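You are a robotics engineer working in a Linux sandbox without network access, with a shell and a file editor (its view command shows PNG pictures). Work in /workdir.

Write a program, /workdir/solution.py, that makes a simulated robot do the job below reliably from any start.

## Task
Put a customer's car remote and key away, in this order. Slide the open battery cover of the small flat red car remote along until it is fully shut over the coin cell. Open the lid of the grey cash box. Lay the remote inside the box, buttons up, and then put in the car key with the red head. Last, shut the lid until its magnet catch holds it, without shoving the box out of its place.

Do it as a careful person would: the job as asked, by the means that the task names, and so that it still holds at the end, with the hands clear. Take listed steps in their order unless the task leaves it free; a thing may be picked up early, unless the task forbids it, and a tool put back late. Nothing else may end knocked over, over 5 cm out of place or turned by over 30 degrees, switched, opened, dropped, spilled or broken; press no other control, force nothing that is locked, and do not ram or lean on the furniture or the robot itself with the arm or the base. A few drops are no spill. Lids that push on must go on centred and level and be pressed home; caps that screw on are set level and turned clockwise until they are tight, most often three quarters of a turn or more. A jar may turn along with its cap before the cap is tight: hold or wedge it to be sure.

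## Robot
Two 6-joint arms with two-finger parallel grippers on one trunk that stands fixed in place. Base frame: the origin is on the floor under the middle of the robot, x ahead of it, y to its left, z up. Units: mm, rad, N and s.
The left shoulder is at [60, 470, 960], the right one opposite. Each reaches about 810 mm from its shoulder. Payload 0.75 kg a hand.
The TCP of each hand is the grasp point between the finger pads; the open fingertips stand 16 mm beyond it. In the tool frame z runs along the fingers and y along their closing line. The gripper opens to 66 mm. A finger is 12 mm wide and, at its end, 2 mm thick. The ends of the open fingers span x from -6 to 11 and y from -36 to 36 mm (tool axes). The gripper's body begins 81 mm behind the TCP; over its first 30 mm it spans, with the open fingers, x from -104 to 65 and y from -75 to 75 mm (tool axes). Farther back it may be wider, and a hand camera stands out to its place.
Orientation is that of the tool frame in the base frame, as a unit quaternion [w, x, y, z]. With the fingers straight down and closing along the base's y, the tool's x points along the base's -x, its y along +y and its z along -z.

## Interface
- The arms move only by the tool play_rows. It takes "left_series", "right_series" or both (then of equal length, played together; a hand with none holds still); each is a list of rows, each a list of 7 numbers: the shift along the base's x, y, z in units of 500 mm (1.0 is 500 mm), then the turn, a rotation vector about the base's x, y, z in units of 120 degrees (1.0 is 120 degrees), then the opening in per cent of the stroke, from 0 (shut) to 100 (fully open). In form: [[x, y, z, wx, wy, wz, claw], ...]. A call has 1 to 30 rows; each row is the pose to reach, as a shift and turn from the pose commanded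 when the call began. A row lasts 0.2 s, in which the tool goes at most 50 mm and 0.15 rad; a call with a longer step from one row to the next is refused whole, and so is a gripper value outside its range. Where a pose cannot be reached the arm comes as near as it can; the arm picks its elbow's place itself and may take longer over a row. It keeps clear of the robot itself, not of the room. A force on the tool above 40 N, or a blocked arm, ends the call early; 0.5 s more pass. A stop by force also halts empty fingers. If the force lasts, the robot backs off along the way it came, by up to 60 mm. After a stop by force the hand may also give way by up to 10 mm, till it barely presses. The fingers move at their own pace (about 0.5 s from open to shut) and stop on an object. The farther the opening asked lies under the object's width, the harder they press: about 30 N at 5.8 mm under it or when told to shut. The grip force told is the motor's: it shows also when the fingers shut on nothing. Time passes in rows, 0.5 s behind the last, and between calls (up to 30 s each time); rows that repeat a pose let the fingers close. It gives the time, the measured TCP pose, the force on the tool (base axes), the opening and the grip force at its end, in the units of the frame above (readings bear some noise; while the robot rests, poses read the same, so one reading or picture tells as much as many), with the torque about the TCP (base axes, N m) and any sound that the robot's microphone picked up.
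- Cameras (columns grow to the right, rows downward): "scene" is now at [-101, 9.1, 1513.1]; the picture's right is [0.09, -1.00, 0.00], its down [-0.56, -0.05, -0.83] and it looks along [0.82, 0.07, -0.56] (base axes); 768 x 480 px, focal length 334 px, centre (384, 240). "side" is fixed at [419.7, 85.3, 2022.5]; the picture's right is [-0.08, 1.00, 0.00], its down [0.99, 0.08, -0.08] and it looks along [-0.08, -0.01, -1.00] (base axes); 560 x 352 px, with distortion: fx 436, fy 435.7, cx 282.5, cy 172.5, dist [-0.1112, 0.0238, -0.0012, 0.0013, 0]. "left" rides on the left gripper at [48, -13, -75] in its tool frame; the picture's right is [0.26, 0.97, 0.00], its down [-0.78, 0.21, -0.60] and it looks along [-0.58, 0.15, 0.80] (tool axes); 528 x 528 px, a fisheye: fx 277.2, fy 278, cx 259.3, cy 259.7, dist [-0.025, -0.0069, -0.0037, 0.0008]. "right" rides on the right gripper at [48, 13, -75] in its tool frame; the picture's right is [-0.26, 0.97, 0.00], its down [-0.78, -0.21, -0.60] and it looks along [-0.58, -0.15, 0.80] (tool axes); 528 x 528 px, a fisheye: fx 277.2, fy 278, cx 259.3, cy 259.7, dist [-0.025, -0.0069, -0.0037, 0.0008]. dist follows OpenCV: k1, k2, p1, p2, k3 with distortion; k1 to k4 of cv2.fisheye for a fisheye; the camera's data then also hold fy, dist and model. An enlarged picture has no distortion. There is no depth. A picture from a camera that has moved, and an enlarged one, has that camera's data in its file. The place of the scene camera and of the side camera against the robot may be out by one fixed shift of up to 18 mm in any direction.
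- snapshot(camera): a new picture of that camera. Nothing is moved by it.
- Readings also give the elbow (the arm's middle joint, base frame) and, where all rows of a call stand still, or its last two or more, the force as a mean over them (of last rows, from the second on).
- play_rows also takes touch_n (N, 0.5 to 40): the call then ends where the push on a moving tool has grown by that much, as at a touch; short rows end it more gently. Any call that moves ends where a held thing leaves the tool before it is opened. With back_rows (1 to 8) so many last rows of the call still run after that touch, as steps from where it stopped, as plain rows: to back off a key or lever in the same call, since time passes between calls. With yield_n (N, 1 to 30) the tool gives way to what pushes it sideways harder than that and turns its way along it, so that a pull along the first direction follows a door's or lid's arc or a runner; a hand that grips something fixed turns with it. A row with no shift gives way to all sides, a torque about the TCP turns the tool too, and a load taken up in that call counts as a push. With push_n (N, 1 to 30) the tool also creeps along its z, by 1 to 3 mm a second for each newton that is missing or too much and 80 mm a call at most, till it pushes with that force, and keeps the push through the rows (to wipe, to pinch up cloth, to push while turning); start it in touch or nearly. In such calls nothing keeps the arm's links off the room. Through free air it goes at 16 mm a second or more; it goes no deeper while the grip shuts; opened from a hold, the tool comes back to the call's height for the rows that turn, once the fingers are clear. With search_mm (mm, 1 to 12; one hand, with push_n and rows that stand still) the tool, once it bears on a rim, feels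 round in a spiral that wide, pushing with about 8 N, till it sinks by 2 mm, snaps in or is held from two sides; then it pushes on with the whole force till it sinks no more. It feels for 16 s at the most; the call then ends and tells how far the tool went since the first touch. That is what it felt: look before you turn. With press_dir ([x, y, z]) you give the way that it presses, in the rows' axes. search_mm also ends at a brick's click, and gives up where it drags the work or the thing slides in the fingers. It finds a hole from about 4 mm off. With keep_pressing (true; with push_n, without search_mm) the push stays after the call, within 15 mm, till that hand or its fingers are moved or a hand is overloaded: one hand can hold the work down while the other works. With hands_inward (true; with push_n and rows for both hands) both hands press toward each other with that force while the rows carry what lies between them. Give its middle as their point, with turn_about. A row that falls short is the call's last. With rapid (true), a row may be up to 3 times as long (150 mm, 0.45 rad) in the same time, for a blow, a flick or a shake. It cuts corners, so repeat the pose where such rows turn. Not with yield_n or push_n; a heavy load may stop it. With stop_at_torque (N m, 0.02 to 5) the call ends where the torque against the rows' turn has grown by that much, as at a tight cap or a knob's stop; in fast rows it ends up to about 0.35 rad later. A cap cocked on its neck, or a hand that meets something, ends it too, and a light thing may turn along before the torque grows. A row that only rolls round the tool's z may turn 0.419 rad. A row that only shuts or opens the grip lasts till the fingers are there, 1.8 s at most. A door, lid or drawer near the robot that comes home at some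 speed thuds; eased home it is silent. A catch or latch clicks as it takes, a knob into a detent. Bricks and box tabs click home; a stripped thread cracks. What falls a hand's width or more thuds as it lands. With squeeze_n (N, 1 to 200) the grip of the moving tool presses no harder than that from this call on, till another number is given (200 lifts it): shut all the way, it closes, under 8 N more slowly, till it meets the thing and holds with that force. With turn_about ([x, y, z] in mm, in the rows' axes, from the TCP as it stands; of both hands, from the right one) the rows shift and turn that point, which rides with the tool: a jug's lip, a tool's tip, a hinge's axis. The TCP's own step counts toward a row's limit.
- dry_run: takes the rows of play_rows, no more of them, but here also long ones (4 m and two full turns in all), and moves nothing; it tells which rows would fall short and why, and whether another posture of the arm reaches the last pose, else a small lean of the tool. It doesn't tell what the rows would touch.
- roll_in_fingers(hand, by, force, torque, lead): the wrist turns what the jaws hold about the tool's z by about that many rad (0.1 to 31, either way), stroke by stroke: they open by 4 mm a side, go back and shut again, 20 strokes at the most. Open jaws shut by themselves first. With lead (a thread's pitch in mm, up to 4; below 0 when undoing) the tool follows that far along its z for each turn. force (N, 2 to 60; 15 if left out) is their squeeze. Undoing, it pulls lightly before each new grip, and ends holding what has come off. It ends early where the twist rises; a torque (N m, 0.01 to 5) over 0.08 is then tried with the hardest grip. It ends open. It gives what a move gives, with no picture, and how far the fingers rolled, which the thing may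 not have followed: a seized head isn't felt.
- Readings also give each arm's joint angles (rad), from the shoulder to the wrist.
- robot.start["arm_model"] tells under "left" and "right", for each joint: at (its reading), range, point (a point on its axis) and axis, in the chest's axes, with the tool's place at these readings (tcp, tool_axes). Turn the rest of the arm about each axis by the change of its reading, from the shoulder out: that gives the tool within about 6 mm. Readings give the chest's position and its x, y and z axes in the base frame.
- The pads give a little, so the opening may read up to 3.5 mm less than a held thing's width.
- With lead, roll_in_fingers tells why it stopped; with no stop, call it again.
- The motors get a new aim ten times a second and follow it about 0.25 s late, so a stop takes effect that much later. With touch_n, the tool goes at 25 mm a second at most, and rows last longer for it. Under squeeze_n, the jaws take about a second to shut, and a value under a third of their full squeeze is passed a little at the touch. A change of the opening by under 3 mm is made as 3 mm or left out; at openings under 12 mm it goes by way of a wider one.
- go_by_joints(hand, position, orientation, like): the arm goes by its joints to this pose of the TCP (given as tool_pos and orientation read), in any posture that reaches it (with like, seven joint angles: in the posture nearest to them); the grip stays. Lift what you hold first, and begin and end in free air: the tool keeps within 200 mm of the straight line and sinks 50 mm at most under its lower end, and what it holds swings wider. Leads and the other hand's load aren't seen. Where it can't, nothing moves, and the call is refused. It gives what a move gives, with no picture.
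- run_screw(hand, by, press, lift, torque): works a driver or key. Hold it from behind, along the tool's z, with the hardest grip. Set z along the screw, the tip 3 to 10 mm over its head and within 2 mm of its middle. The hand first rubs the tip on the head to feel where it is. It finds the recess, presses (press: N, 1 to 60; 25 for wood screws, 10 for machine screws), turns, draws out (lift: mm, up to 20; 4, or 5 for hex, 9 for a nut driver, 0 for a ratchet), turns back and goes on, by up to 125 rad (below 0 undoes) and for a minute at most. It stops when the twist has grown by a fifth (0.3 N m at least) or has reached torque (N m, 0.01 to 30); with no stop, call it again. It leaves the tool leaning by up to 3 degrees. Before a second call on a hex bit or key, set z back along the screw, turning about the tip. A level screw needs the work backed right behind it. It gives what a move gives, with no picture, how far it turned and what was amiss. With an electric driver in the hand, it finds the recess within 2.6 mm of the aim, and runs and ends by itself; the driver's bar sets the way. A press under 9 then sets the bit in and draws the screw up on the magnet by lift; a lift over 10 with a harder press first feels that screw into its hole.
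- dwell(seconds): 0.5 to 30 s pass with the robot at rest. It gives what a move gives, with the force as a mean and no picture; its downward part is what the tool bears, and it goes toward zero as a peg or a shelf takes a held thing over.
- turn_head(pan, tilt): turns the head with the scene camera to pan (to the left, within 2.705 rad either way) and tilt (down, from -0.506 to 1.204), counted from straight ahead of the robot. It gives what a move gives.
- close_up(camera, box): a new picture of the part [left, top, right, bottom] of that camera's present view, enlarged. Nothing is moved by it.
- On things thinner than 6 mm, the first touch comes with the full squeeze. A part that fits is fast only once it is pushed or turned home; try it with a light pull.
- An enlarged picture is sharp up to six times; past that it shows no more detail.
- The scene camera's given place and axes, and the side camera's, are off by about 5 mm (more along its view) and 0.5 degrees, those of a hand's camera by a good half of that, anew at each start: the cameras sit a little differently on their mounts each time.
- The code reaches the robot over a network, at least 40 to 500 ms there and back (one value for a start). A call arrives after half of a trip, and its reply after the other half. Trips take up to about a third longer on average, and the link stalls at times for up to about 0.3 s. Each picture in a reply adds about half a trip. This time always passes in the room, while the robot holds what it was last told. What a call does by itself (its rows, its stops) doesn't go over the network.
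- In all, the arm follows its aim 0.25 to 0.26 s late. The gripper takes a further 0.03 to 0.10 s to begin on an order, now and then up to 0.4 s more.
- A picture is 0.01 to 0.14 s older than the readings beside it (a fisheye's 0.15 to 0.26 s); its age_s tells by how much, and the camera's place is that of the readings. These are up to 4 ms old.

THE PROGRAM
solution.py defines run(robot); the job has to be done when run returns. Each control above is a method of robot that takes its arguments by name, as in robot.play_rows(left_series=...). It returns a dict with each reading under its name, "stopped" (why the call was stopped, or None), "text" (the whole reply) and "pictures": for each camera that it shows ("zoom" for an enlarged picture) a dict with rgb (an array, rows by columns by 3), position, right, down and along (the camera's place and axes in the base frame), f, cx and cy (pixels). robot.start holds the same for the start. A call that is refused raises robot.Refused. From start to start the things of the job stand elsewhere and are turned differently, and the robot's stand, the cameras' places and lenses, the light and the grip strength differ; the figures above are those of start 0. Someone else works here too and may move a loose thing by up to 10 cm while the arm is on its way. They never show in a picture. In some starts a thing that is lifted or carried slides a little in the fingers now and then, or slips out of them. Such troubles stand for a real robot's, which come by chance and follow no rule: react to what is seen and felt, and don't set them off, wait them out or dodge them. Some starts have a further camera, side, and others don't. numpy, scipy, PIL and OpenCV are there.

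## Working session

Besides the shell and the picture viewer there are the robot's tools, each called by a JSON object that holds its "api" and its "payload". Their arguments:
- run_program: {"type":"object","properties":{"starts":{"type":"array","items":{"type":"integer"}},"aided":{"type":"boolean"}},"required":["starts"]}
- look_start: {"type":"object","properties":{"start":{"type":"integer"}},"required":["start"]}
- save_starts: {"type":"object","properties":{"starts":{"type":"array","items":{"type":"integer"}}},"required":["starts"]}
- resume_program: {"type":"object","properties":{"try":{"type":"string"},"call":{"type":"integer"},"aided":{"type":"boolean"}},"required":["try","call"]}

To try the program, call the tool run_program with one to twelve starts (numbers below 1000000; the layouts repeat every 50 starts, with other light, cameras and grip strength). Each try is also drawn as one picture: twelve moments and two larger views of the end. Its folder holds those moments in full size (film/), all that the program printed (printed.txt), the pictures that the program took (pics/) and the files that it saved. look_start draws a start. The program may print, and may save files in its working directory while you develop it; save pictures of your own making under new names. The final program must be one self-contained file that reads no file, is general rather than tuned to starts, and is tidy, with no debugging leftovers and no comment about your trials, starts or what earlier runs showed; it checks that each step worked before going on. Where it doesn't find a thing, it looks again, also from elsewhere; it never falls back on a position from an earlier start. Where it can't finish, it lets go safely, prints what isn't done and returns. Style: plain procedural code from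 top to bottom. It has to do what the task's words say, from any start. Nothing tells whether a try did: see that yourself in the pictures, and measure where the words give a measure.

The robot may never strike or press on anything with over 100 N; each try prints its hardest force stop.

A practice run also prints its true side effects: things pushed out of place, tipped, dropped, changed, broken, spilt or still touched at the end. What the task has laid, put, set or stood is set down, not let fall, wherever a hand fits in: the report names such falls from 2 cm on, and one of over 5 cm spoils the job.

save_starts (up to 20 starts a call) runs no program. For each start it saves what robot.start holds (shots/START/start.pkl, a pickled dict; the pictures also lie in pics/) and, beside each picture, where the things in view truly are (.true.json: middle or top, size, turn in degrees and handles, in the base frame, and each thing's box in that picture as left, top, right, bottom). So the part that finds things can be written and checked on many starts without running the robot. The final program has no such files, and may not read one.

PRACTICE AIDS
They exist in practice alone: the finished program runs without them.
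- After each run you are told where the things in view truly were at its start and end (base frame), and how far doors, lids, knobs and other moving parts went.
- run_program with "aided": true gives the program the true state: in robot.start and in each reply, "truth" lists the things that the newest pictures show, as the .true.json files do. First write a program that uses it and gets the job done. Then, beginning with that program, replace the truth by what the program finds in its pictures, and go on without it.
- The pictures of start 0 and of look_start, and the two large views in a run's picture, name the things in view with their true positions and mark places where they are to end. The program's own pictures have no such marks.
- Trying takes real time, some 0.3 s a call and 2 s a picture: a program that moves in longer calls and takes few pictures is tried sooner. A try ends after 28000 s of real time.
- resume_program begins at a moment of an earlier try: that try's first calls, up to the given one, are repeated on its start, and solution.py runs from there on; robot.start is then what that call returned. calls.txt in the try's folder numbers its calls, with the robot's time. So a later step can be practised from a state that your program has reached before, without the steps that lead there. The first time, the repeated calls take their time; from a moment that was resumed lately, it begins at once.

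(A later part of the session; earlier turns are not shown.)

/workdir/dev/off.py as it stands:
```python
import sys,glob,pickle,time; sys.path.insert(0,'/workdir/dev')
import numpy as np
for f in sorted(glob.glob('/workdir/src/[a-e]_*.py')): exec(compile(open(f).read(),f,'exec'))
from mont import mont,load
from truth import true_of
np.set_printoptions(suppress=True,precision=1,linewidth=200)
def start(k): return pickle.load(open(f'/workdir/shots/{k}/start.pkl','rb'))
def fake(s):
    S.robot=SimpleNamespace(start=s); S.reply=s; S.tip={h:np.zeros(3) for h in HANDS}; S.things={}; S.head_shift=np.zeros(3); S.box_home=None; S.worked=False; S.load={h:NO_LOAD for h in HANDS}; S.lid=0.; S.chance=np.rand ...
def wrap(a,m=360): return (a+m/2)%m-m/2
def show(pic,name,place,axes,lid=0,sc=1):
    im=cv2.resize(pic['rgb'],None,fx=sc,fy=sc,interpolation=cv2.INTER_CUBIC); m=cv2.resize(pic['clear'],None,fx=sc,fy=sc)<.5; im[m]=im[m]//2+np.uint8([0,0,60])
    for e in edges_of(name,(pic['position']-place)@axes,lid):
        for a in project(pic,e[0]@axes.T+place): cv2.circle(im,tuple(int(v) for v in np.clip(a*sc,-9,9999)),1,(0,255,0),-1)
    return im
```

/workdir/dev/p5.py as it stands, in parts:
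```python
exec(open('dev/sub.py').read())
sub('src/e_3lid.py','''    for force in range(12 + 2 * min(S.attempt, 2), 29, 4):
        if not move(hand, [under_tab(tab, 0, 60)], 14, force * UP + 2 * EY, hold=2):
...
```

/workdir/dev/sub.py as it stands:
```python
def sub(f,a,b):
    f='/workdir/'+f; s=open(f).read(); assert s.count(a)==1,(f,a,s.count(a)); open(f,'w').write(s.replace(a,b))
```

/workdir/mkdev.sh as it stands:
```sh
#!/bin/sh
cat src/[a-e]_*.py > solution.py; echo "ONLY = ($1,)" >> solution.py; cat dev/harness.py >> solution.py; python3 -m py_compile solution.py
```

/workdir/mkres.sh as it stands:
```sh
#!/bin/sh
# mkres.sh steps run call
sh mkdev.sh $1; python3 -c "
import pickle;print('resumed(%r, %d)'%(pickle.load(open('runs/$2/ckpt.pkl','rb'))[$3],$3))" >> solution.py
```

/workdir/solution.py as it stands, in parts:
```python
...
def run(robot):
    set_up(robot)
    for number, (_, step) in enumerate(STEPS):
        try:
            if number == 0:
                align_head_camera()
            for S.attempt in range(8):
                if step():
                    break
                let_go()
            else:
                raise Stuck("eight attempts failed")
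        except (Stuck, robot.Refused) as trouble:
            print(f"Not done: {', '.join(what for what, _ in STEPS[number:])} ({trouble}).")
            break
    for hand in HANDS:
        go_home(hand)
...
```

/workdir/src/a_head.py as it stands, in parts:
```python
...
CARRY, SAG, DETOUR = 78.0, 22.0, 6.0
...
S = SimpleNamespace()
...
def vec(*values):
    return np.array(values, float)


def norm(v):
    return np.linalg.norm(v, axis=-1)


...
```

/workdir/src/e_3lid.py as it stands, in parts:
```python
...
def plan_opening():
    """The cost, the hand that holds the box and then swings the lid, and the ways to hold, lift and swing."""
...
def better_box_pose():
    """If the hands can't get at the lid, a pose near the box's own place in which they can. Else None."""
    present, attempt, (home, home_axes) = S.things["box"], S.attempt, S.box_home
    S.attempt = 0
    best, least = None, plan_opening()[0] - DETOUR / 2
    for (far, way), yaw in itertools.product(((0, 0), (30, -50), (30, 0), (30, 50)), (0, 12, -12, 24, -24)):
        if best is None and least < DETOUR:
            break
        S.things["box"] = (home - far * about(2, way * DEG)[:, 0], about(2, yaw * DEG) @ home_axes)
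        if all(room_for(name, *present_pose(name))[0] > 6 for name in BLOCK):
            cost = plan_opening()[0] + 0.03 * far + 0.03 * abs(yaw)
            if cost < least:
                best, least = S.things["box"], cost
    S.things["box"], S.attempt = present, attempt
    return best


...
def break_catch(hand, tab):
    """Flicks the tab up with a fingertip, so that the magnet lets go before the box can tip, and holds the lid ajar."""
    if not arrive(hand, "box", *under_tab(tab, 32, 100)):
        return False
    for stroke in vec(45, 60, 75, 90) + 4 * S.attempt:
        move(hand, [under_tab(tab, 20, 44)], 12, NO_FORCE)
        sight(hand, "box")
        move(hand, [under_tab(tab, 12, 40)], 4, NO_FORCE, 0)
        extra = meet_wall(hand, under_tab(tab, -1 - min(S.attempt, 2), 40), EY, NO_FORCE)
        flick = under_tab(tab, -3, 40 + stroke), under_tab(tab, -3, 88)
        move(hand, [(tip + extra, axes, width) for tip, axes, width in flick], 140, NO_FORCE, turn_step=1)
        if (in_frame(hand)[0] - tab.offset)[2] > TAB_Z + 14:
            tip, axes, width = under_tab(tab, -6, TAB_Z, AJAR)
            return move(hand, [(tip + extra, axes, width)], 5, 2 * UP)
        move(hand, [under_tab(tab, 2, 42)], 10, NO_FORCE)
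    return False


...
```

```bash
cd /workdir; cat src/d_find.py src/e_2cover.py
```

```text
# ---------------------------------------------------------------- looking for the things

def bench_front(picture):
    """How far ahead of the robot the bench's top begins: where it first darkens on the way to the robot."""
    x, y = np.meshgrid(np.arange(400, 180, -2.0), np.arange(-450, 451, 10.0), indexing="ij")
    light = sample(picture, picture["light"], np.stack([x, y, BENCH + 0 * x], -1))
    drop = np.median(light[:-4] - light[4:], 1)
    first = np.argmax(drop > 0.3 * min(drop.max(), 0.2))
    return x[first + np.argmax(drop[first:first + 4]) + 2, 0]


def the_right_way(picture, name, place, axes):
    """Of a pose and its half turn, the one with the box's tab or the key's blade on the proper side."""
    measure = frontness if name == "box" else bladeness
    return max((axes, axes @ about(2, np.pi)), key=lambda a: measure(picture, place, a))


def resting_place(picture, place):
    """Where a thing lies that shows at a place on the bench: there, on the shut lid or in the open box."""
    box_place, box_axes = S.things["box"]
    nearer = place + (picture["position"] - place) * (FLOOR if S.lid else LID_TOP) / (picture["position"][2] - BENCH)
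    return nearer if np.all(np.abs((nearer - box_place) @ box_axes)[:2] < (BOX_X, BOX_Y)) else place


def box_has_moved(pose):
    """What the box bears has gone with it; so has its own place, if it was someone else who moved it."""
    def along(place, axes):
        return pose[0] + rotation @ (place - old_place), rotation @ axes

    old_place, old_axes = S.things["box"]
    rotation = pose[1] @ old_axes.T
    S.things.update({name: along(*borne) for name, borne in S.things.items() if borne[0][2] > BENCH + 1})
    if S.box_home and not S.worked and norm(pose[0] - old_place) > 25:
        S.box_home = along(*S.box_home)


def find(picture, camera, name):
    """Looks for a thing all over the bench and notes its pose. False if the picture doesn't show it."""
    known = name == "box" and name in S.things
    if known:
        yaws = yaw_of(S.things[name][1]) + np.arange(-30, 31, 5) * DEG
        place, axes, score, lid = max(((*search(picture, name, S.things[name][0], (110, 110), lid, yaws), lid)
                                       for lid in (0.0, LID_STOP)), key=lambda found: found[2])
    else:
        place, lid = search(picture, name, vec(490, 80, BENCH), (230, 500))[0], 0.0
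        place, axes, score = search(picture, name, place if name == "box" else resting_place(picture, place), (30, 30))
    if score < 0.4:
        return False
    close, level = enlarged(picture, camera, place + (50 * UP if name == "box" else 0), 220 if name == "box" else 75), place[2]
    reaches = (12, 8, 6, 4, 3) if name == "box" else (4, 3, 2, 2)
    place, axes, quality, _ = fit(close, name, place, axes, reaches, vec(20, 20, 3, 0.01, 0.01, 0.2), place, lid)
    if quality < 0.45:
        return False
    if name != "remote" and not known:
        axes = the_right_way(close, name, place, axes)
    pose = (vec(*place[:2], level), about(2, yaw_of(axes)))
    if known:
        box_has_moved(pose)
        S.lid = lid
    S.things[name] = pose
    return True


def survey(names):
    """Finds things with the head's camera, or failing that with those of the hands from several places."""
    for hand in HANDS:
        go_home(hand)
    missing = list(names)
    for camera, spot in (("scene", None), ("left", None), ("right", None), ("left", (380, 200)), ("right", (380, -200))):
        if spot:
            travel(camera, joints_for(camera, vec(*spot, BENCH + 290), tool_axes(vec(0.3, 0, -1), EY)), STROKE)
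        picture = snapshot(camera)
        if camera == "scene":
            S.view, S.front = picture, bench_front(picture)
        missing = [name for name in missing if not find(picture, camera, name)]
        if spot:
            go_home(camera)
        if not missing:
            S.worked = False
            return
    raise Stuck("the " + " and the ".join(missing) + " can't be seen")


def best_fit(picture, place, axes, spread, tip, lid):
    """Fits the box from many poses scattered round the one given, and then round the best that were found."""
    def rank(found):
        rotation = found[1] @ axes.T
        change = np.r_[found[0] - tip - rotation @ (place - tip), rotvec_of(rotation)]
        return 0.006 * np.sum((change / spread) ** 2) - found[2]

    fits = [fit(picture, "box", place, axes, (14, 10, 7, 5, 3, 2), spread, tip, lid)]
    for count, parents, scatter, reaches in ((24, 0, 1.0, (12, 8, 5, 3, 2)), (12, 4, 0.6, (7, 5, 3, 2)), (6, 2, 0.3, (4, 3, 2, 2))):
        seeds = fits[:parents] or [(place, axes, 0, lid)]
        for (p, a, _, angle), change in zip(itertools.cycle(seeds), scatter * spread * S.chance.normal(size=(count, 6))):
            p, a = tip + turn(change[3:]) @ (p - tip) + change[:3], turn(change[3:]) @ a
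            fits.append(fit(picture, "box", p, a, reaches, spread, tip, angle if 0 < lid < LID_STOP else lid))
        fits.sort(key=rank)
    return fits[0]


def sight(hand, name, within=0, lid=0.0):
    """Corrects the frame that a hand works in by its own camera, and gives the picture.

    The thing is sought within so many mm, or else taken to be nearly in place. None if it isn't there.
    """
    picture, tip, tilt = snapshot(hand), read_tip(hand), S.tilt[hand]
    place, axes = S.frame[hand]
    spread = UNSIGHTED if within else SIGHTED
    if within > 35 or within and name != "box":
        turns = np.arange(-20, 21, 5) if name == "box" else np.arange(0, 360, 10)
        place, axes, score = search(picture, name, place, (within, within), lid, yaw_of(axes) + turns * DEG)
        if score < 0.3:
            return None
    place, axes = tip + tilt @ (place - tip), tilt @ axes
    if name == "box":
        place, axes, quality, picture["lid"] = best_fit(picture, place, axes, spread, tip, lid)
    else:
        place, axes, quality, _ = fit(picture, name, place, axes, (6, 4, 3, 2, 1, 1), spread, tip)
    picture["pose"], picture["quality"] = (place, axes), quality
    if quality < (0.4 if name == "box" else 0.5):
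        return None
    if name == "box" and not lid and facing_lock((picture["position"] - place) @ axes):
        offset = lock_offset(picture, place, axes)
        if offset is not None:
            place, axes = fit(picture, name, place + offset * axes[:, 0], axes, (4, 3, 2, 2), spread, tip)[:2]
    if name == "key" and within:
        axes = the_right_way(picture, name, place, axes)
    S.tilt[hand] = tilt = turn(np.cross(UP, axes[:, 2]))
    S.frame[hand] = (tip + (place - tip) @ tilt, about(2, yaw_of(tilt.T @ axes)))
    return picture


def arrive(hand, name, tip, axes, width, lid=0.0):
    """Brings a hand to a pose near a thing and sights it. False if it is gone from where it was."""
    if not approach(hand, name, tip, axes, width) or sight(hand, name, 30 if name == "box" else 50, lid) is None:
        return False
    return abs(yaw_of(S.things[name][1].T @ S.frame[hand][1])) < 20 * DEG


def seen_by_hand(hand):
    """How far from its noted place a hand finds the box when it looks down at it. None if it doesn't find it."""
    place, axes = S.things["box"]
    onward = unit((place - SHOULDER[hand]) * (1, 1, 0))
    back = max(50, norm((place - SHOULDER[hand])[:2]) - 530)
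    pose = tool_axes(0.55 * onward - UP, np.cross(UP, onward))
    approach(hand, "box", (200 * UP - back * onward) @ axes, axes.T @ pose, STROKE)
    picture = sight(hand, "box", 50)
    go_home(hand)
    return None if picture is None else (S.frame[hand][0] - place) * (1, 1, 0)


def align_head_camera():
    """Measures how far the head's camera is out against the arms, and notes the box's own place."""
    survey(("box",))
    for _ in range(3):
        place = S.things["box"][0]
        shifts = [shift for shift in map(seen_by_hand, HANDS) if shift is not None]
        survey(("box",))
        if shifts and norm(S.things["box"][0] - place) < 6:
            S.head_shift = np.mean(shifts, 0)
            break
    place, axes = S.things["box"]
    S.box_home = S.things["box"] = (place + S.head_shift, axes)


# ---------------------------------------------------------------- the battery cover

def cover_gap(close, place, axes):
    """How many mm the cover stands open: told by the part of the bay left bare, its rear edge and its three ribs."""
    place, axes = fit(close, "remote", place, axes, (2, 1, 1), vec(2, 2, 2, 0.02, 0.02, 0.02), place)[:2]
    along, gaps = np.arange(-22, 35.5, 0.1), np.arange(-2, 27, 0.1)
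    x, y = np.meshgrid(np.arange(-7, 7.1, 0.5), along)
    shade, red = (sample(close, close[measure], place + np.stack([x, y, 14.5 + 0 * x], -1) @ axes.T).mean(1)
                  for measure in ("light", "is_red"))
    darker = np.average(shade, weights=red * (along > -10) + 1e-6) - shade
    laid_bare = np.maximum(1 - red, np.clip((darker - 0.08) / 0.15, 0, 1))
    bay = (along > 36 - gaps[:, None]) @ (laid_bare - 0.5) / 10
    lines = np.tanh(gaussian_filter1d(shade, 4.5, order=2) / 0.0007)
    edge, *ribs = (sign * np.interp(at - gaps, along, lines)
                   for at, sign in ((8.9, 1), (27.6, 1), (29.1, -1), (30.65, 1), (32.15, -1), (33.7, 1)))
    return gaps[np.argmax(bay + edge + np.mean(ribs, 0))]


def shut_cover():
    """Slides the cover up to its detent with a fingertip, then pinches it home against the remote's end."""
    survey(("box", "remote", "key"))
    put_within_reach("remote", lambda *poses: way_costs("remote", pinches(), *poses, 0.0).min((0, 2)))
    plan = cheapest(pinches(), way_costs("remote", pinches(), *present_pose("remote"), 0.0), *present_pose("remote"))
    hand = plan.hand

    def pose(y, z, width):
        return plan.tip + vec(0, y - 22, z - 10) + max(z - 25, 0) * (plan.away - UP), plan.axes, width

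    if not arrive(hand, "remote", *pose(10, 105, STROKE)):
        return False
    for _ in range(5):
        move(hand, [pose(15, 55, STROKE)], 12)
        picture = sight(hand, "remote", 60)
        if picture is None:
            return False
        gap = cover_gap(enlarged(picture, hand, picture["pose"][0] + 13 * UP, 55), *picture["pose"])
        if gap < 1.5:
            shift(hand, 40 * plan.away, 15)
            return True
        if gap > 8:
            move(hand, [pose(24 - gap, 30, 0)], 6, hold=3)
            if sight(hand, "remote") is None:
                return False
            move(hand, [pose(24 - gap, 20, 0)], 4)
            move(hand, [pose(24 - gap, 15, 0)], 2, -5 * UP)
            move(hand, [pose(23, 15, 0)], 3, -5 * UP)
        else:
            move(hand, [pose(22, 28, 50)], 6)
            if sight(hand, "remote") is None:
                return False
            move(hand, [pose(22, 17, 50)], 4)
            move(hand, [pose(22, 10, 50)], 2, -4 * UP)
            stay(hand, 44, 2, -5 * UP)
            for width in (38, 35, 32, 29, 26, 23):
                if read_width(hand) > 31.8:
                    grip(hand, width, 1)
            stay(hand, 46, 3)
        shift(hand, 25 * UP, 8)
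    return False
```

```bash
cd /workdir; sh mkres.sh 1 060_start93 50; cat dev/trace.py >> solution.py; sed -i 's/for S.attempt in range(8)/for S.attempt in range(1)/' solution.py; tail -8 solution.py | cut -c1-150; cat dev/vs.py | head -40; cat dev/w.py
```

```text
def box_now():
    l = DEV.T['cash box lid']; ex = -vec(*l['axis']); ey = np.cross(UP, ex); return vec(*l['pivot']) - 86.5 * ey, np.column_stack([ex, ey])
def traced(r, h, *a, **k):
    for cam in ('scene', h): keep(f"{len(DEV.pics)}_t", S.robot.snapshot(camera=cam)['pictures'][cam], None if cam == 'scene' else h)
    c, ax = box_now(); DEV.c0 = getattr(DEV, 'c0', c)
    note(f'    trace#{len(DEV.pics)-2}', (c - DEV.c0) @ ax, 'yaw', round(np.degrees(np.arctan2(ax[1, 0], ax[0, 0])), 1), 'lid', DEV.T['cash box lid'][
for n in ('move', 'stay', 'travel'): wrapped(n, traced)
exec(open('/workdir/dev/off.py').read())
def runlog(run): return pickle.load(open(glob.glob(f'/workdir/runs/{run}/log.pkl')[0],'rb'))
def restore(entry):
    tag,p,r=entry; fake(r); S.tip=r['tip']; S.things=r['things']; S.lid=r['lid']; return prepared(p,r['hand'] or 'scene'),r
def true_box(r):
    l=r['T']['cash box lid']; ex=-vec(*l['axis']); ex=unit(ex*(1,1,0)); ey=np.cross(UP,ex); H=vec(*l['pivot'])
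    return vec(*(H-86.5*ey)[:2],BENCH),np.column_stack([ex,ey,UP]),l['now']*DEG
if __name__=='__main__':
    ims=[]
    for a in sys.argv[2:]:
        run,ks=a.split(':'); L=runlog(run)
        for k in ks.split(','):
            p,r=restore(L[int(k)]); h=r['hand']
            if h and 'name' in r:
                tip=read_tip(h); pl,ax=r['frame']; t=r['tilt']; im=show(p,r['name'],tip+t@(pl-tip),t@ax,r['seen_lid'])
            else: im=p['rgb'].copy()
            cv2.putText(im,L[int(k)][0],(5,25),0,0.9,(255,255,0),2); ims.append(im)
    mont(ims,min(len(ims),4),int(sys.argv[1]))
exec(open('/workdir/dev/off.py').read())
# w.py size run:k,k  -> hand pictures cropped / scene pictures cropped round the box
ims=[]
for a in sys.argv[2:]:
    run,ks=a.split(':'); L=pickle.load(open(f'/workdir/runs/{run}/log.pkl','rb'))
    for k in ks.split(','):
        tag,p,r=L[int(k)]; im=p['rgb'].copy()
        if im.shape[1]==768:
            u=project(p,vec(*r['T']['cash box']['centre'])+30*UP).astype(int); im=im[max(u[1]-100,0):u[1]+100,u[0]-100:u[0]+100]
        im=cv2.resize(im,(528,528),interpolation=cv2.INTER_CUBIC); cv2.putText(im,tag,(5,25),0,0.9,(255,255,0),2); ims.append(im)
mont(ims,min(len(ims),4),int(sys.argv[1]))
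```

{"api": "resume_program", "payload": {"try": "060_start93", "call": 50, "aided": true}}

```text
start 93: the program ran to its end; ended at 176 s after 92 calls; force stops 0; side effects: none; picture: runs/061_start93/film.png
truly, at the start (base frame, mm): red car remote battery cover middle [455.0, -207.0, 894.0], slid to 24.0 (shut 0.0, open 24.0); cash box lid middle [429.0, -8.0, 956.0], turned to -0.0 degrees (shut 0.0, open 105.0); red car remote middle [453.0, -207.0, 886.0], turned 92.0 degrees; car key middle [524.0, 225.0, 883.0], turned -133.0 degrees; blister pack middle [450.0, 470.0, 884.0], turned -87.0 degrees; blister pack middle [450.0, 560.0, 884.0], turned -90.0 degrees; blister pack middle [451.0, 379.0, 884.0], turned -88.0 degrees; coin cell middle [431.0, -207.0, 890.0], turned 92.0 degrees; red car remote unlock button middle [477.0, -197.0, 896.0], slid to -0.0 (shut 0.0, open 2.0); red car remote lock button middle [477.0, -216.0, 896.0], slid to -0.0 (shut 0.0, open 2.0); cash box middle [431.0, -7.0, 906.0], turned -48.0 degrees; access card middle [497.0, -318.0, 883.0], turned -91.0 degrees; card tray middle [530.0, -370.0, 886.0], turned -90.0 degrees; access card middle [563.0, -318.0, 883.0], turned -90.0 degrees; access card middle [497.0, -422.0, 883.0], turned -91.0 degrees
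truly, at the end (base frame, mm): red car remote battery cover middle [430.0, -207.0, 894.0], slid to 0.0 (shut 0.0, open 24.0); cash box lid middle [445.0, -4.0, 956.0], turned to -0.0 degrees (shut 0.0, open 105.0); red car remote middle [452.0, -207.0, 886.0], turned 92.0 degrees; car key middle [524.0, 225.0, 883.0], turned -133.0 degrees; blister pack middle [450.0, 470.0, 884.0], turned -87.0 degrees; blister pack middle [450.0, 560.0, 884.0], turned -90.0 degrees; blister pack middle [451.0, 379.0, 884.0], turned -88.0 degrees; access card middle [497.0, -422.0, 883.0], turned -91.0 degrees; access card middle [497.0, -318.0, 883.0], turned -91.0 degrees; card tray middle [530.0, -370.0, 886.0], turned -90.0 degrees; access card middle [563.0, -422.0, 883.0], turned -89.0 degrees; battery pack middle [520.0, -670.0, 906.0], turned -82.0 degrees; coin cell middle [432.0, -207.0, 890.0], turned 91.0 degrees; red car remote lock button middle [476.0, -216.0, 896.0], slid to -0.0 (shut 0.0, open 2.0); access card middle [563.0, -318.0, 883.0], turned -90.0 degrees; red car remote unlock button middle [476.0, -197.0, 896.0], slid to -0.0 (shut 0.0, open 2.0)
truly, parts that move: red car remote battery cover slides from 0 (shut) to 24 (open) mm: 24 at the start, -0 to 24 on the way, 0 at the end; cash box lid turns from 0 (shut) to 105 (open) degrees: -0 at the start, -0 to 0.1 on the way, -0 at the end; red car remote unlock button slides from 0 (shut) to 2 (open) mm: -0 at the start, -0 to -0 on the way, -0 at the end; red car remote lock button slides from 0 (shut) to 2 (open) mm: -0 at the start, -0 to -0 on the way, -0 at the end; label printer print button slides from 0 (shut) to 2 (open) mm: -0 at the start, -0 to -0 on the way, -0 at the end; electronics bench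 cards drawer slides from 0 (shut) to 330 (open) mm: 0 at the start, 0 to 0 on the way, 0 at the end; heat sealer arm turns from 0 (shut) to 28 (open) degrees: -0 at the start, -0 to -0 on the way, -0 at the end
Not done: opening the box (eight attempts failed).
100 hold_box l True 0 lid -0.0; 126 break_catch r True 1 lid -0.0; 144 ajar 0 lid -0.0; 151 == open-box False [446 -3 -47]
```

```bash
cd /workdir; cat runs/061_start93/log.txt | cut -c1-200
```

```text
   72 survey#0 @54 {'b': [434, -5, -48], 'r': [463, -207, 91], 'k': [542, 243, -133]} lid 0 | lid -0.0 piv [495.0, 50.0, 934.0] cov 0.0 rem [452.0, -207.0, 886.0] key [524.0, 225.0, 883.0]
   72 plan 0.7 left hold [-129.3  -41.    -2.4] [ 4.8  0.  -8.7] tab -25.0 [ 0.   9.8 -2.1] way [ -1.  -1. 140.] [-30.   5.   0.  20.]
   88  travel l e [ -0.4   0.4 -10.3] q [-1.05, 0.25, 1.49, 0.13, 0.91, 2.67]
   88     trace#1 [0. 0.] yaw -48.2 lid -0.0
   88 sight#3 box ok q0.87 lid0 d [-1.  -3.2 -5.5] tilt [1.6 1.1 0. ] tip [-129.   -46.4  127.8]
   91  move l at [-143.4  -39.7   87.6] w0.0 g26 F[18 -3  2] e [-2.1  1.3 -5. ]
   91     trace#4 [0. 0.] yaw -48.2 lid -0.0
   92  move l at [-138.7  -41.5   67.6] w0.0 g25 F[2 0 8] e [ 0.6 -0.4 -2.1]
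   92     trace#6 [0. 0.] yaw -48.2 lid -0.0
   92 sight#8 box ok q0.77 lid0 d [-4.2 -5.4 -6.1] tilt [2.1 1.8 0. ] tip [-138.1  -38.6   68.2]
   95  move l at [-128.4  -40.    65.9] w0.0 g25 F[-15   0  -2] e [-0.1  1.1  1.3]
   95     trace#9 [0. 0.] yaw -48.2 lid -0.0
   98  move l at [-124.2  -40.1   48.2] w0.0 g26 F[-9  1  9] e [0.9 0.9 5.5]
   98     trace#11 [2.7 1.5] yaw -47.8 lid -0.0
  100  move l at [-122.3  -40.    48.1] w0.0 g26 F[-23   1  18] e [-0.   0.1 -0. ]
  100     trace#13 [4.1 1.5] yaw -47.8 lid -0.0
  100 hold_box l True 0 lid -0.0
  111  travel r e [-15.    6.  -13.6] q [1.17, 0.21, 2.12, -2.4, 0.67, -2.1]
  111     trace#16 [5.5 0.2] yaw -47.4 lid -0.0
  111 sight#18 box ok q0.91 lid0 d [ 16.5 -25.7  -0.8] tilt [2.3 2.1 0. ] tip [ -62.6 -125.9  116.6]
  114  move r at [ -33.  -107.9   71.7] w60.2 g0 F[ 0 -4  7] e [-8.  -4.6 -1.6]
  114     trace#19 [5.5 0.2] yaw -47.4 lid -0.0
  114 sight#21 box ok q0.82 lid0 d [ 18.  -26.2   0.1] tilt [2.6 1.3 0. ] tip [ -33.5 -109.    70.8]
  117  move r at [-32.4 -97.4  66.4] w60.2 g0 F[  3 -10   5] e [-7.4 -5.1 -2.9]
  117     trace#22 [5.5 0.2] yaw -47.4 lid -0.0
  120  move r at [-31.8 -77.6  65.2] w60.2 g0 F[  4 -10   5] e [-6.8 -3.2 -4.2]
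  120     trace#24 [5.5 0.2] yaw -47.4 lid -0.0
  122  move r at [-32.  -74.5  66.9] w60.2 g0 F[  3 -12   4] e [-7.  -3.3 -2.4]
  122     trace#26 [5.5 0.2] yaw -47.4 lid -0.0
  123  move r at [-28.4 -72.5 107.2] w60.8 g3 F[ -1   0 -19] e [ -3.4  -4.  -10.2]
  123     trace#28 [7.1 7.8] yaw -46.2 lid 0.1
  126  move r at [-31.1 -55.2 150.1] w60.2 g0 F[  0   0 -10] e [-6.1 -1.7  7.2]
  126     trace#30 [ 6.9 15. ] yaw -47.0 lid -0.0
  126 break_catch r True 1 lid -0.0
  128  stay l at [-129.7  -38.1   19.7] w0.0 g26 F[-3  1 -6]
  128     trace#33 [ 6.9 15. ] yaw -47.0 lid -0.0
  130  move l at [-157.   -38.    47.1] w0.0 g26 F[15 -2 -3] e [-2.3  0.1 -2.6]
  130     trace#35 [ 6.9 15. ] yaw -47.0 lid -0.0
  140  travel l e [ -2.3   4.8 -10.9] q [-0.64, 0.06, 2.26, -2.31, 0.95, 0.68]
  140     trace#37 [ 6.9 15. ] yaw -47.0 lid -0.0
  140 sight#39 box ok q0.41 lid14 d [ 10.4 -15.2   0.1] tilt [-0.9 -4.   0. ] tip [-194.   -11.3  171.6]
  144  move l at [-149.6  -24.9  119.2] w65.9 g0 F[-11  -1   7] e [-0.7  1.8 -1.5]
  144     trace#40 [ 6.9 15. ] yaw -47.0 lid -0.0
  144 sight#42 box ok q0.48 lid9 d [12.6 -9.7  5.1] tilt [-1.8 -3.8  0. ] tip [-147.   -30.1  114.3]
  144 ajar 0 lid -0.0
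  151  move r at [ -33.8 -111.8  115.6] w60.2 g0 F[-4 13 -6] e [-8.8 -4.5  1. ]
  151     trace#44 [ 6.9 15. ] yaw -47.0 lid -0.0
  151 == open-box False [446 -3 -47]
  153  stay l at [-145.4  -29.   109.3] w65.9 g0 F[ 4  0 -5]
  153     trace#46 [ 6.9 15. ] yaw -47.0 lid -0.0
  155  move l at [-192.3   -8.   107.9] w65.9 g0 F[13  1 -8] e [-1.5  0.2 -3.8]
  155     trace#48 [ 6.9 15. ] yaw -47.0 lid -0.0
  156  stay r at [ -42.3 -115.5  114.5] w64.3 g0 F[-1  6 -4]
  156     trace#50 [ 6.9 15. ] yaw -47.0 lid -0.0
  158  move r at [ -48.5 -168.7  130.1] w64.3 g0 F[-5 12 -4] e [-8.1 -4.5  4.6]
  158     trace#52 [ 6.9 15. ] yaw -47.0 lid -0.0
  164  travel l e [1.1 9.7 5.4] q [0.0, -0.14, 1.39, 0.0, 1.89, 0.0]
  164     trace#54 [ 6.9 15. ] yaw -47.0 lid -0.0
  176  travel r e [ 1.4 -7.5  8.9] q [0.0, -0.14, 1.39, 0.0, 1.89, 0.0]
  176     trace#56 [ 6.9 15. ] yaw -47.0 lid -0.0
```

```bash
cd /workdir; OMP_NUM_THREADS=1 python3 dev/w.py 440 061_start93:13,14,26,27,28,29,30,31
```

```text
(no output)
```

View /workdir/v/m.png

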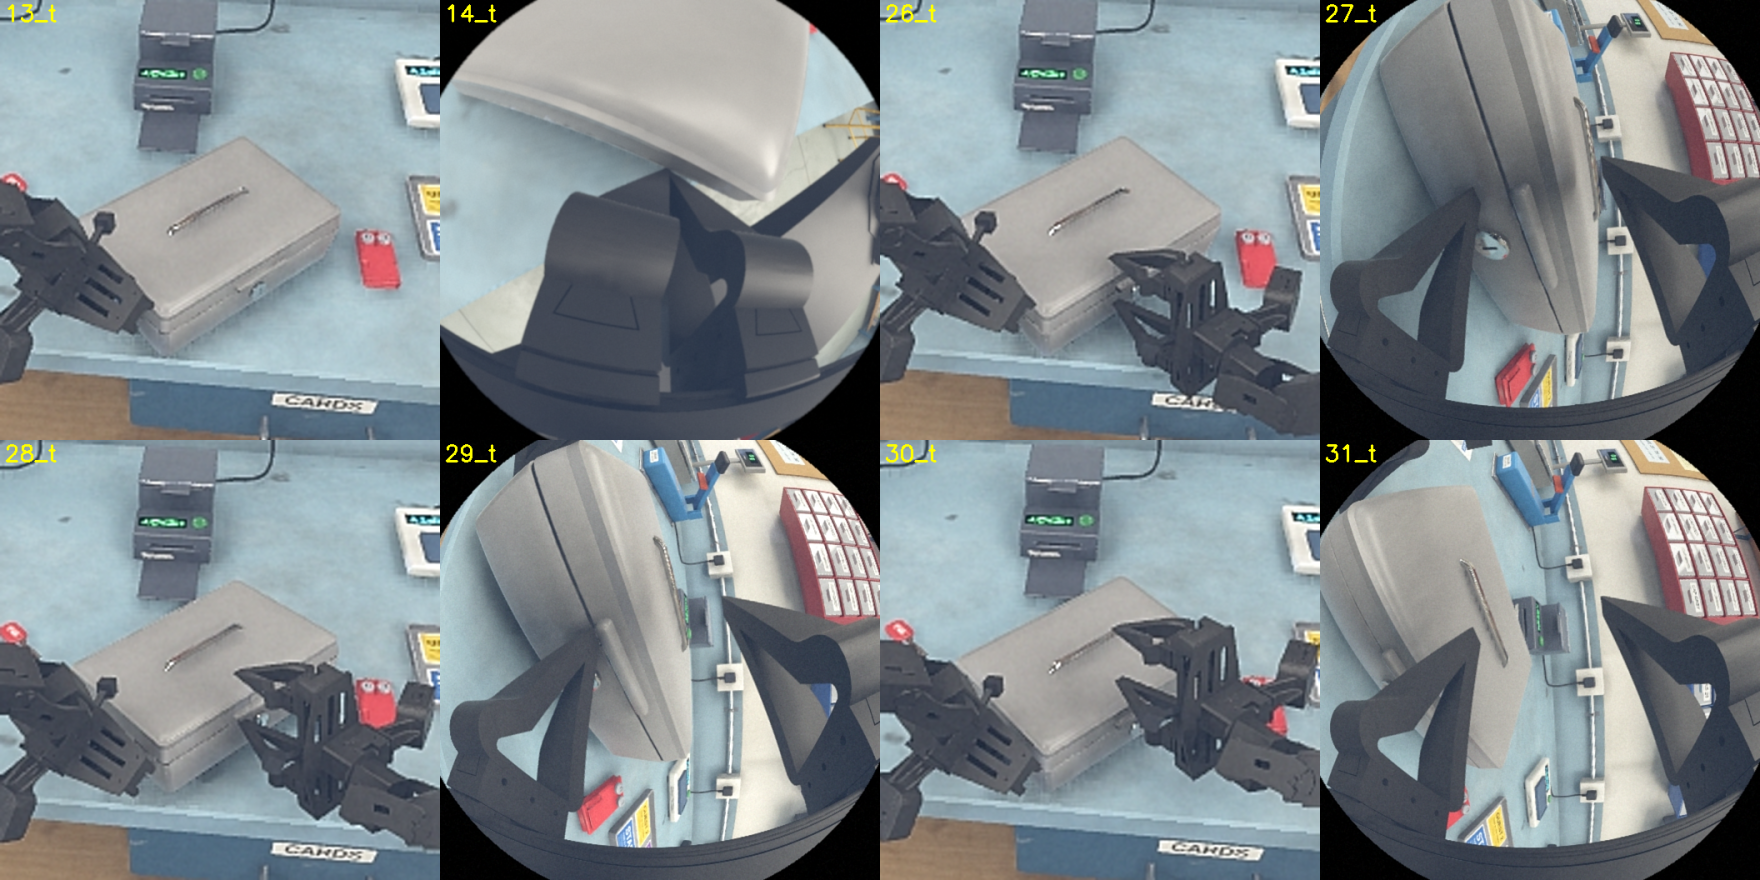

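```bash
cd /workdir; python3 - <<'E'
exec(open('dev/sub.py').read())
sub('src/e_3lid.py',"for stroke in vec(45, 60, 75, 90) + 4 * S.attempt:","for stroke in np.minimum(vec(45, 60, 75, 90) + 12 * S.attempt, 130):")
sub('src/e_3lid.py','''    """If the hands can't get at the lid, a pose near the box's own place in which they can. Else None."""''','''    """If the box has strayed or the hands can't get at the lid, a pose near its own place in which they can. Else None."""''')
sub('src/e_3lid.py',"best, least = None, plan_opening()[0] - DETOUR / 2","best, least = None, plan_opening()[0] - DETOUR / 2 + DETOUR * (norm(present[0] - home) > 36)")
E
sed -n 1,235p src/e_1move.py; cat src/e_4stow.py
```

```text
# ---------------------------------------------------------------- ways of handling a thing

def ways_at(point, axes, width, cost):
    """Ways of setting the fingertips on a point of a thing, one for each of the axes.

    The fingertips' lowest corner comes to the point; away is the direction in which the hand comes and goes.
    """
    return SimpleNamespace(tips=point + np.clip(axes[:, 2:, 0] * 40, -5, 5) * axes[..., 0], axes=axes, width=width,
                           away=UP - axes[..., 2] * (0.4, 0.4, 0), cost=cost)


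def grips(name):
    """Ways to grip a thing across its width, or the box by the handle on its lid."""
    flip, lean = combinations((1, -1), np.arange(-45, 46, 7.5) * DEG)
    axes = tool_axes(-UP, flip[:, None] * (EX if name == "remote" else EY)) @ about(1, lean)
    return ways_at((1 + LID_TOP * (name == "box")) * UP, axes, WIDTH[name] + 16, lean ** 2)


def presses(name):
    """Ways to press on a thing's top with shut fingers."""
    swing, lean, roll = combinations(np.arange(0, 360, 30) * DEG, vec(5, 25, 42) * DEG, np.arange(0, 360, 90) * DEG)
    axes = about(2, swing) @ about(1, lean) @ tool_axes(-UP, EY) @ about(2, roll)
    return ways_at(vec(0, -55, LID_TOP) if name == "box" else HEIGHT[name] * UP, axes, 0, lean ** 2)


def pinches():
    """Ways to pinch the battery cover along the remote, with the finger at the remote's end a little lower."""
    flip, lean = combinations((1, -1), np.arange(-40, 41, 10) * DEG)
    axes = about(1, lean) @ about(0, -7 * DEG) @ tool_axes(-UP, flip[:, None] * EY)
    return ways_at(vec(0, 22, 10), axes, 50, 3 * lean ** 2)


def way_costs(name, ways, places, turns, lid):
    """The cost of each hand, pose of a thing and way of handling it."""
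    path = ways.tips[:, None] + vec(0, 40, CARRY)[:, None] * ways.away[:, None]
    tips = places[:, None, None] + apply(turns[:, None, None], path)
    axes = turns[:, None, None] @ ways.axes[:, None]
    obstacles = blocks(lid, without=(name,))
    return np.array([path_cost(hand, joints_for(hand, tips, axes), ways.width, obstacles, touching=20) + ways.cost
                     for hand in HANDS])


def cheapest(ways, cost, places, turns):
    """The plan with the least of these costs by hand, pose and way."""
    side, pose, way = np.unravel_index(np.argmin(varied(cost)), cost.shape)
    return SimpleNamespace(cost=cost[side, pose, way], hand=HANDS[side], tip=ways.tips[way], axes=ways.axes[way],
                           away=ways.away[way], place=places[pose], turn=turns[pose])


def present_pose(name):
    return S.things[name][0][None], S.things[name][1][None]


def footprint(name, places, turns, wider=0):
    middle, half = BLOCK[name]
    spread = vec(*itertools.product(np.linspace(-1, 1, 5), np.linspace(-1, 1, 5), (0,)))
    return places[:, None] + apply(turns[:, None], middle + spread * (vec(*half) + wider))


def room_for(name, places, turns):
    return gap_to(footprint(name, places, turns), blocks(without=(name,))).min(1)


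def bare(name, places, turns):
    """In which of these poses a thing would lie on bare bench, as the head's camera shows it."""
    points = footprint(name, places, turns, 14)
    warm = sample(S.view, S.view["warm"], points)
    strip = vec(*itertools.product(S.front + np.arange(20, 120, 20), range(-450, 450, 20), (BENCH,)))
    bench = np.median(sample(S.view, S.view["warm"], strip))
    known = gap_to(points, blocks()[1:]) < 22
    return (np.mean((np.abs(warm - bench) > 0.12) & ~known, 1) < 0.1) & (points[..., 0].min(1) > S.front + 6)


# ---------------------------------------------------------------- dragging and carrying

def press_on(name, plan, force):
    hand = plan.hand
    if not arrive(hand, name, plan.tip + 95 * plan.away, plan.axes, STROKE):
        return False
    move(hand, [(plan.tip + 30 * plan.away, plan.axes, 0)], 10, hold=2)
    sight(hand, name)
    move(hand, [(plan.tip + 8 * UP, plan.axes, 0)], 6)
    return move(hand, [(plan.tip - 2 * UP, plan.axes, 0)], 3, -force * UP)


def drag(name, plan):
    """Slides a thing over the bench under the shut fingertips."""
    hand, (place, axes) = plan.hand, S.things[name]
    by = (plan.place - place) @ axes
    if not press_on(name, plan, 5):
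        return False
    move(hand, [(in_frame(hand)[0] + by, plan.axes, 0)], 3, 1.3 * unit(by) - 5 * UP)
    stay(hand, 0, 3)
    return shift(hand, 60 * plan.away, 10)


def touch_down(hand, tip, axes, width, force):
    """Lowers the fingertips to a pose, and on past it till they sink no further."""
    for deeper in (4, 12, 20):
        move(hand, [(tip - deeper * UP, axes, width)], 3, -force * UP)
        if in_frame(hand)[0][2] > tip[2] - deeper:
            return


def holds(hand, name):
    return abs(read_width(hand) - WIDTH[name] + 1) < 5


def take_hold(name, plan):
    """Lowers the fingertips round a thing till they touch down, and grips it."""
    hand, tip, axes, away = plan.hand, plan.tip, plan.axes, plan.away
    wide = min(WIDTH[name] + 22, STROKE)
    if not arrive(hand, name, tip + 95 * away, axes, STROKE):
        return False
    move(hand, [(tip + 35 * away, axes, wide)], 12)
    if sight(hand, name) is None and name != "box":
        return False
    move(hand, [(tip + 10 * UP, axes, wide)], 6)
    touch_down(hand, tip, axes, wide, 2)
    stay(hand, wide, 1, -1 * UP)
    grip(hand, max(WIDTH[name] - 10, 0), 6)
    return holds(hand, name)


def move_box(place, axes):
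    """Takes some of the shut box's weight by its handle, and slides it to a pose."""
    ways, (start, start_axes) = grips("box"), S.things["box"]
    cost = way_costs("box", ways, np.array([start, place]), np.array([start_axes, axes]), 0.0).sum(1, keepdims=True)
    plan = cheapest(ways, cost, place[None], axes[None])
    hand, by, turned = plan.hand, (place - start) @ start_axes, start_axes.T @ axes
    if take_hold("box", plan):
        tip, tool = in_frame(hand)
        goal = aim = by + turned @ tip
        for _ in range(3):
            move(hand, [(aim, turned @ tool, 0)], 3, 5 * UP + 2.5 * unit(goal - in_frame(hand)[0]), turn_step=0.03)
            missed = (goal - in_frame(hand)[0]) * (1, 1, 0)
            if norm(missed) < 3:
                break
            aim = aim + 0.7 * missed
    let_go()
    survey(("box",))


def carry(name, plan):
    """Picks a thing up, carries it and sets it down by touch. True if it is then seen in its new place."""
    hand, tip, axes, away = plan.hand, plan.tip, plan.axes, plan.away
    if not take_hold(name, plan):
        return False
    tight = S.command[hand][2]
    offset = S.frame[hand][0] - S.things.pop(name)[0]
    points = footprint(name, np.zeros((1, 3)), np.eye(3)[None])[0, ::2] - SAG * UP
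    S.load[hand] = np.column_stack([(points - tip) @ axes, np.full(len(points), HEIGHT[name] / 2 + 4)])
    move(hand, [(tip + 15 * UP, axes, tight), (tip + CARRY * away, axes, tight)], 10, NO_FORCE)
    box_place, box_axes = S.things["box"]
    place, turned = (plan.place - box_place) @ box_axes, box_axes.T @ plan.turn
    tip, axes, away = place + turned @ tip, turned @ axes, turned @ away
    if not holds(hand, name) or not approach(hand, "box", tip + CARRY * away, axes, tight) or not holds(hand, name):
        return False
    if place[2] < 1 or sight(hand, "box", 30, S.lid) is None:
        S.frame[hand] = (box_place + offset, box_axes)
    move(hand, [(tip + 65 * away, axes, tight), (tip + 14 * away, axes, tight)], 8, NO_FORCE)
    touch_down(hand, tip, axes, tight, 3)
    stay(hand, WIDTH[name] + 14, 5, -1 * UP)
    S.load[hand] = NO_LOAD
    shift(hand, 70 * away, 10)
    seen_place, seen_axes = S.frame[hand]
    S.frame[hand] = (seen_place + seen_axes @ place, seen_axes @ turned)
    if sight(hand, name, 35) is None:
        return False
    at = box_place + box_axes @ ((S.frame[hand][0] - seen_place) @ seen_axes)
    S.things[name] = (vec(*at[:2], plan.place[2]), box_axes @ seen_axes.T @ S.frame[hand][1])
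    return True


def spare_poses(name):
    """Poses to which a thing may be carried on its way: along the bench's front, or on the shut lid."""
    x, y, yaw = combinations(S.front + vec(45, 70, 100), np.arange(-400, 401, 40), np.arange(0, 360, 30) * DEG)
    places, turns = np.column_stack([x, y, BENCH + 0 * x]), about(2, yaw)
    box_place, box_axes = S.things["box"]
    outside = np.any(np.abs((places - box_place) @ box_axes)[:, :2] > (BOX_X, BOX_Y), 1)
    free = outside & (room_for(name, places, turns) > 20) & bare(name, places, turns)
    if S.lid:
        return places[free], turns[free]
    x, y, yaw = combinations((-45, 0, 45), (-42, 42), (0, np.pi))
    return (np.vstack([places[free], box_place + np.column_stack([x, y, LID_TOP + 0 * x]) @ box_axes.T]),
            np.vstack([turns[free], box_axes @ about(2, yaw + (name == "remote") * np.pi / 2)]))


def dragged_poses(name):
    """The thing's present pose, and those to which it could be dragged from there."""
    place, axes = S.things[name]
    way, far = combinations(np.arange(0, 360, 30) * DEG, (30, 55, 80))
    by, turns = far[:, None] * about(2, way)[..., 0], np.tile(axes, (len(way), 1, 1))
    least = min(room_for(name, *present_pose(name))[0], 10)
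    free = np.all([(room_for(name, place + k * by, turns) > least - 1) & bare(name, place + k * by, turns) for k in (0.3, 0.6, 1)], 0)
    free &= place[2] < BENCH + 1
    return np.vstack([place, place + by[free]]), np.vstack([axes[None], turns[free]])


def plan_detour(name, onward):
    """The first move (drag or carry, and its plan) that brings a thing to a much better place, or None.

    Onward gives the cost of what is to be done with the thing for any of its poses.
    """
    if S.things[name][0][2] < BENCH + 1 and onward(*present_pose(name))[0] < 1.5 * DETOUR:
        return None
    near = dragged_poses(name)
    places, turns = (np.vstack(pair) for pair in zip(near, spare_poses(name)))
    value = onward(places, turns) + 1000 * (places[:, 2] > BENCH + 1)
    stay_put = value[0]
    gripped = way_costs(name, grips(name), places, turns, S.lid)
    for _ in range(2):
        value = np.minimum(value, DETOUR + (gripped + (gripped + value[:, None]).min(1, keepdims=True)).min((0, 2)))
    value += 0.004 * norm(places - places[0])
    value[0] = np.inf
    pressed = way_costs(name, presses(name), *near, S.lid)
    moves = ((carry, cheapest(grips(name), gripped[:, :1] + gripped + value[:, None], places, turns)),
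             (drag, cheapest(presses(name), pressed[:, :1] + pressed + value[:len(near[0]), None], *near)))
    action, plan = min(moves, key=lambda pair: pair[1].cost)
    return (action, plan) if plan.cost + DETOUR < stay_put else None


def put_within_reach(name, onward):
    """Moves a thing out of a place where it is cramped or too far from the hand that needs it."""
    for _ in range(5):
        detour = plan_detour(name, onward)
        if detour is None:
            return
        action, plan = detour
        done = action(name, plan)
        if not done:
            let_go()
        survey(("box",) if done and action is carry else ("box", name))


# ---------------------------------------------------------------- into the box

def poses_in_box(name):
    """Poses of a thing on the box's floor, and the cost of each hand, pose and grip for setting it down."""
    x, y, yaw = combinations(np.arange(-80, 81, 20), np.arange(-40, 41, 20), np.arange(0, 360, 20) * DEG)
    place, axes = S.things["box"]
    places, turns = place + np.column_stack([x, y, FLOOR + 0 * x]) @ axes.T, axes @ about(2, yaw)
    room = room_for(name, places, turns)
    places, turns, room = places[room > 10], turns[room > 10], room[room > 10]
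    cost = way_costs(name, grips(name), places, turns, LID_STOP) + 0.1 * np.maximum(25 - room, 0)[:, None]
    if name == "remote":
        key_places, key_turns, key_cost = poses_in_box("key")
        key_cost = key_cost.min((0, 2))
        points = np.concatenate([footprint("key", key_places, key_turns),
                                 key_places[:, None] + apply(key_turns[:, None], vec((0, 30, 5), (0, -30, 5)))], 1)
        middle, half = BLOCK[name]
        for i, (p, a) in enumerate(zip(places, turns)):
            apart = gap_to(points, [(p + a @ middle, a, half)]).min(1) > 14
            cost[:, i] += np.min(key_cost + 200 * ~apart) - key_cost.min()
    return places, turns, cost


def stowing_cost(name):
    """A function that gives, for any poses of a thing, the cost of bringing it into the open box."""
    setting_down = poses_in_box(name)[2].min(1, keepdims=True)
    return lambda *poses: (way_costs(name, grips(name), *poses, LID_STOP) + setting_down).min((0, 2))


def stow(name):
    survey(("box", name))
    put_within_reach(name, stowing_cost(name))
    places, turns, cost = poses_in_box(name)
    return carry(name, cheapest(grips(name), cost + way_costs(name, grips(name), *present_pose(name), LID_STOP), places, turns))
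```

```bash
cd /workdir; python3 - <<'E'
exec(open('dev/sub.py').read())
sub('src/e_3lid.py',"- DETOUR / 2 + DETOUR * (norm(present[0] - home) > 36)","- DETOUR / 2 + 2 * DETOUR * (norm(present[0] - home) > 36)")
E
sh mkdev.sh 1; grep -l "" runs/*_start12/log.txt | tail -3; f=$(ls -d runs/*_start12 | tail -1); grep -n "break_catch\|hold_box\|ajar" $f/log.txt | head -20
```

```text
runs/049_start12/log.txt
runs/050_start12/log.txt
runs/051_start12/log.txt
11:   86 hold_box l True lid -0.0
```

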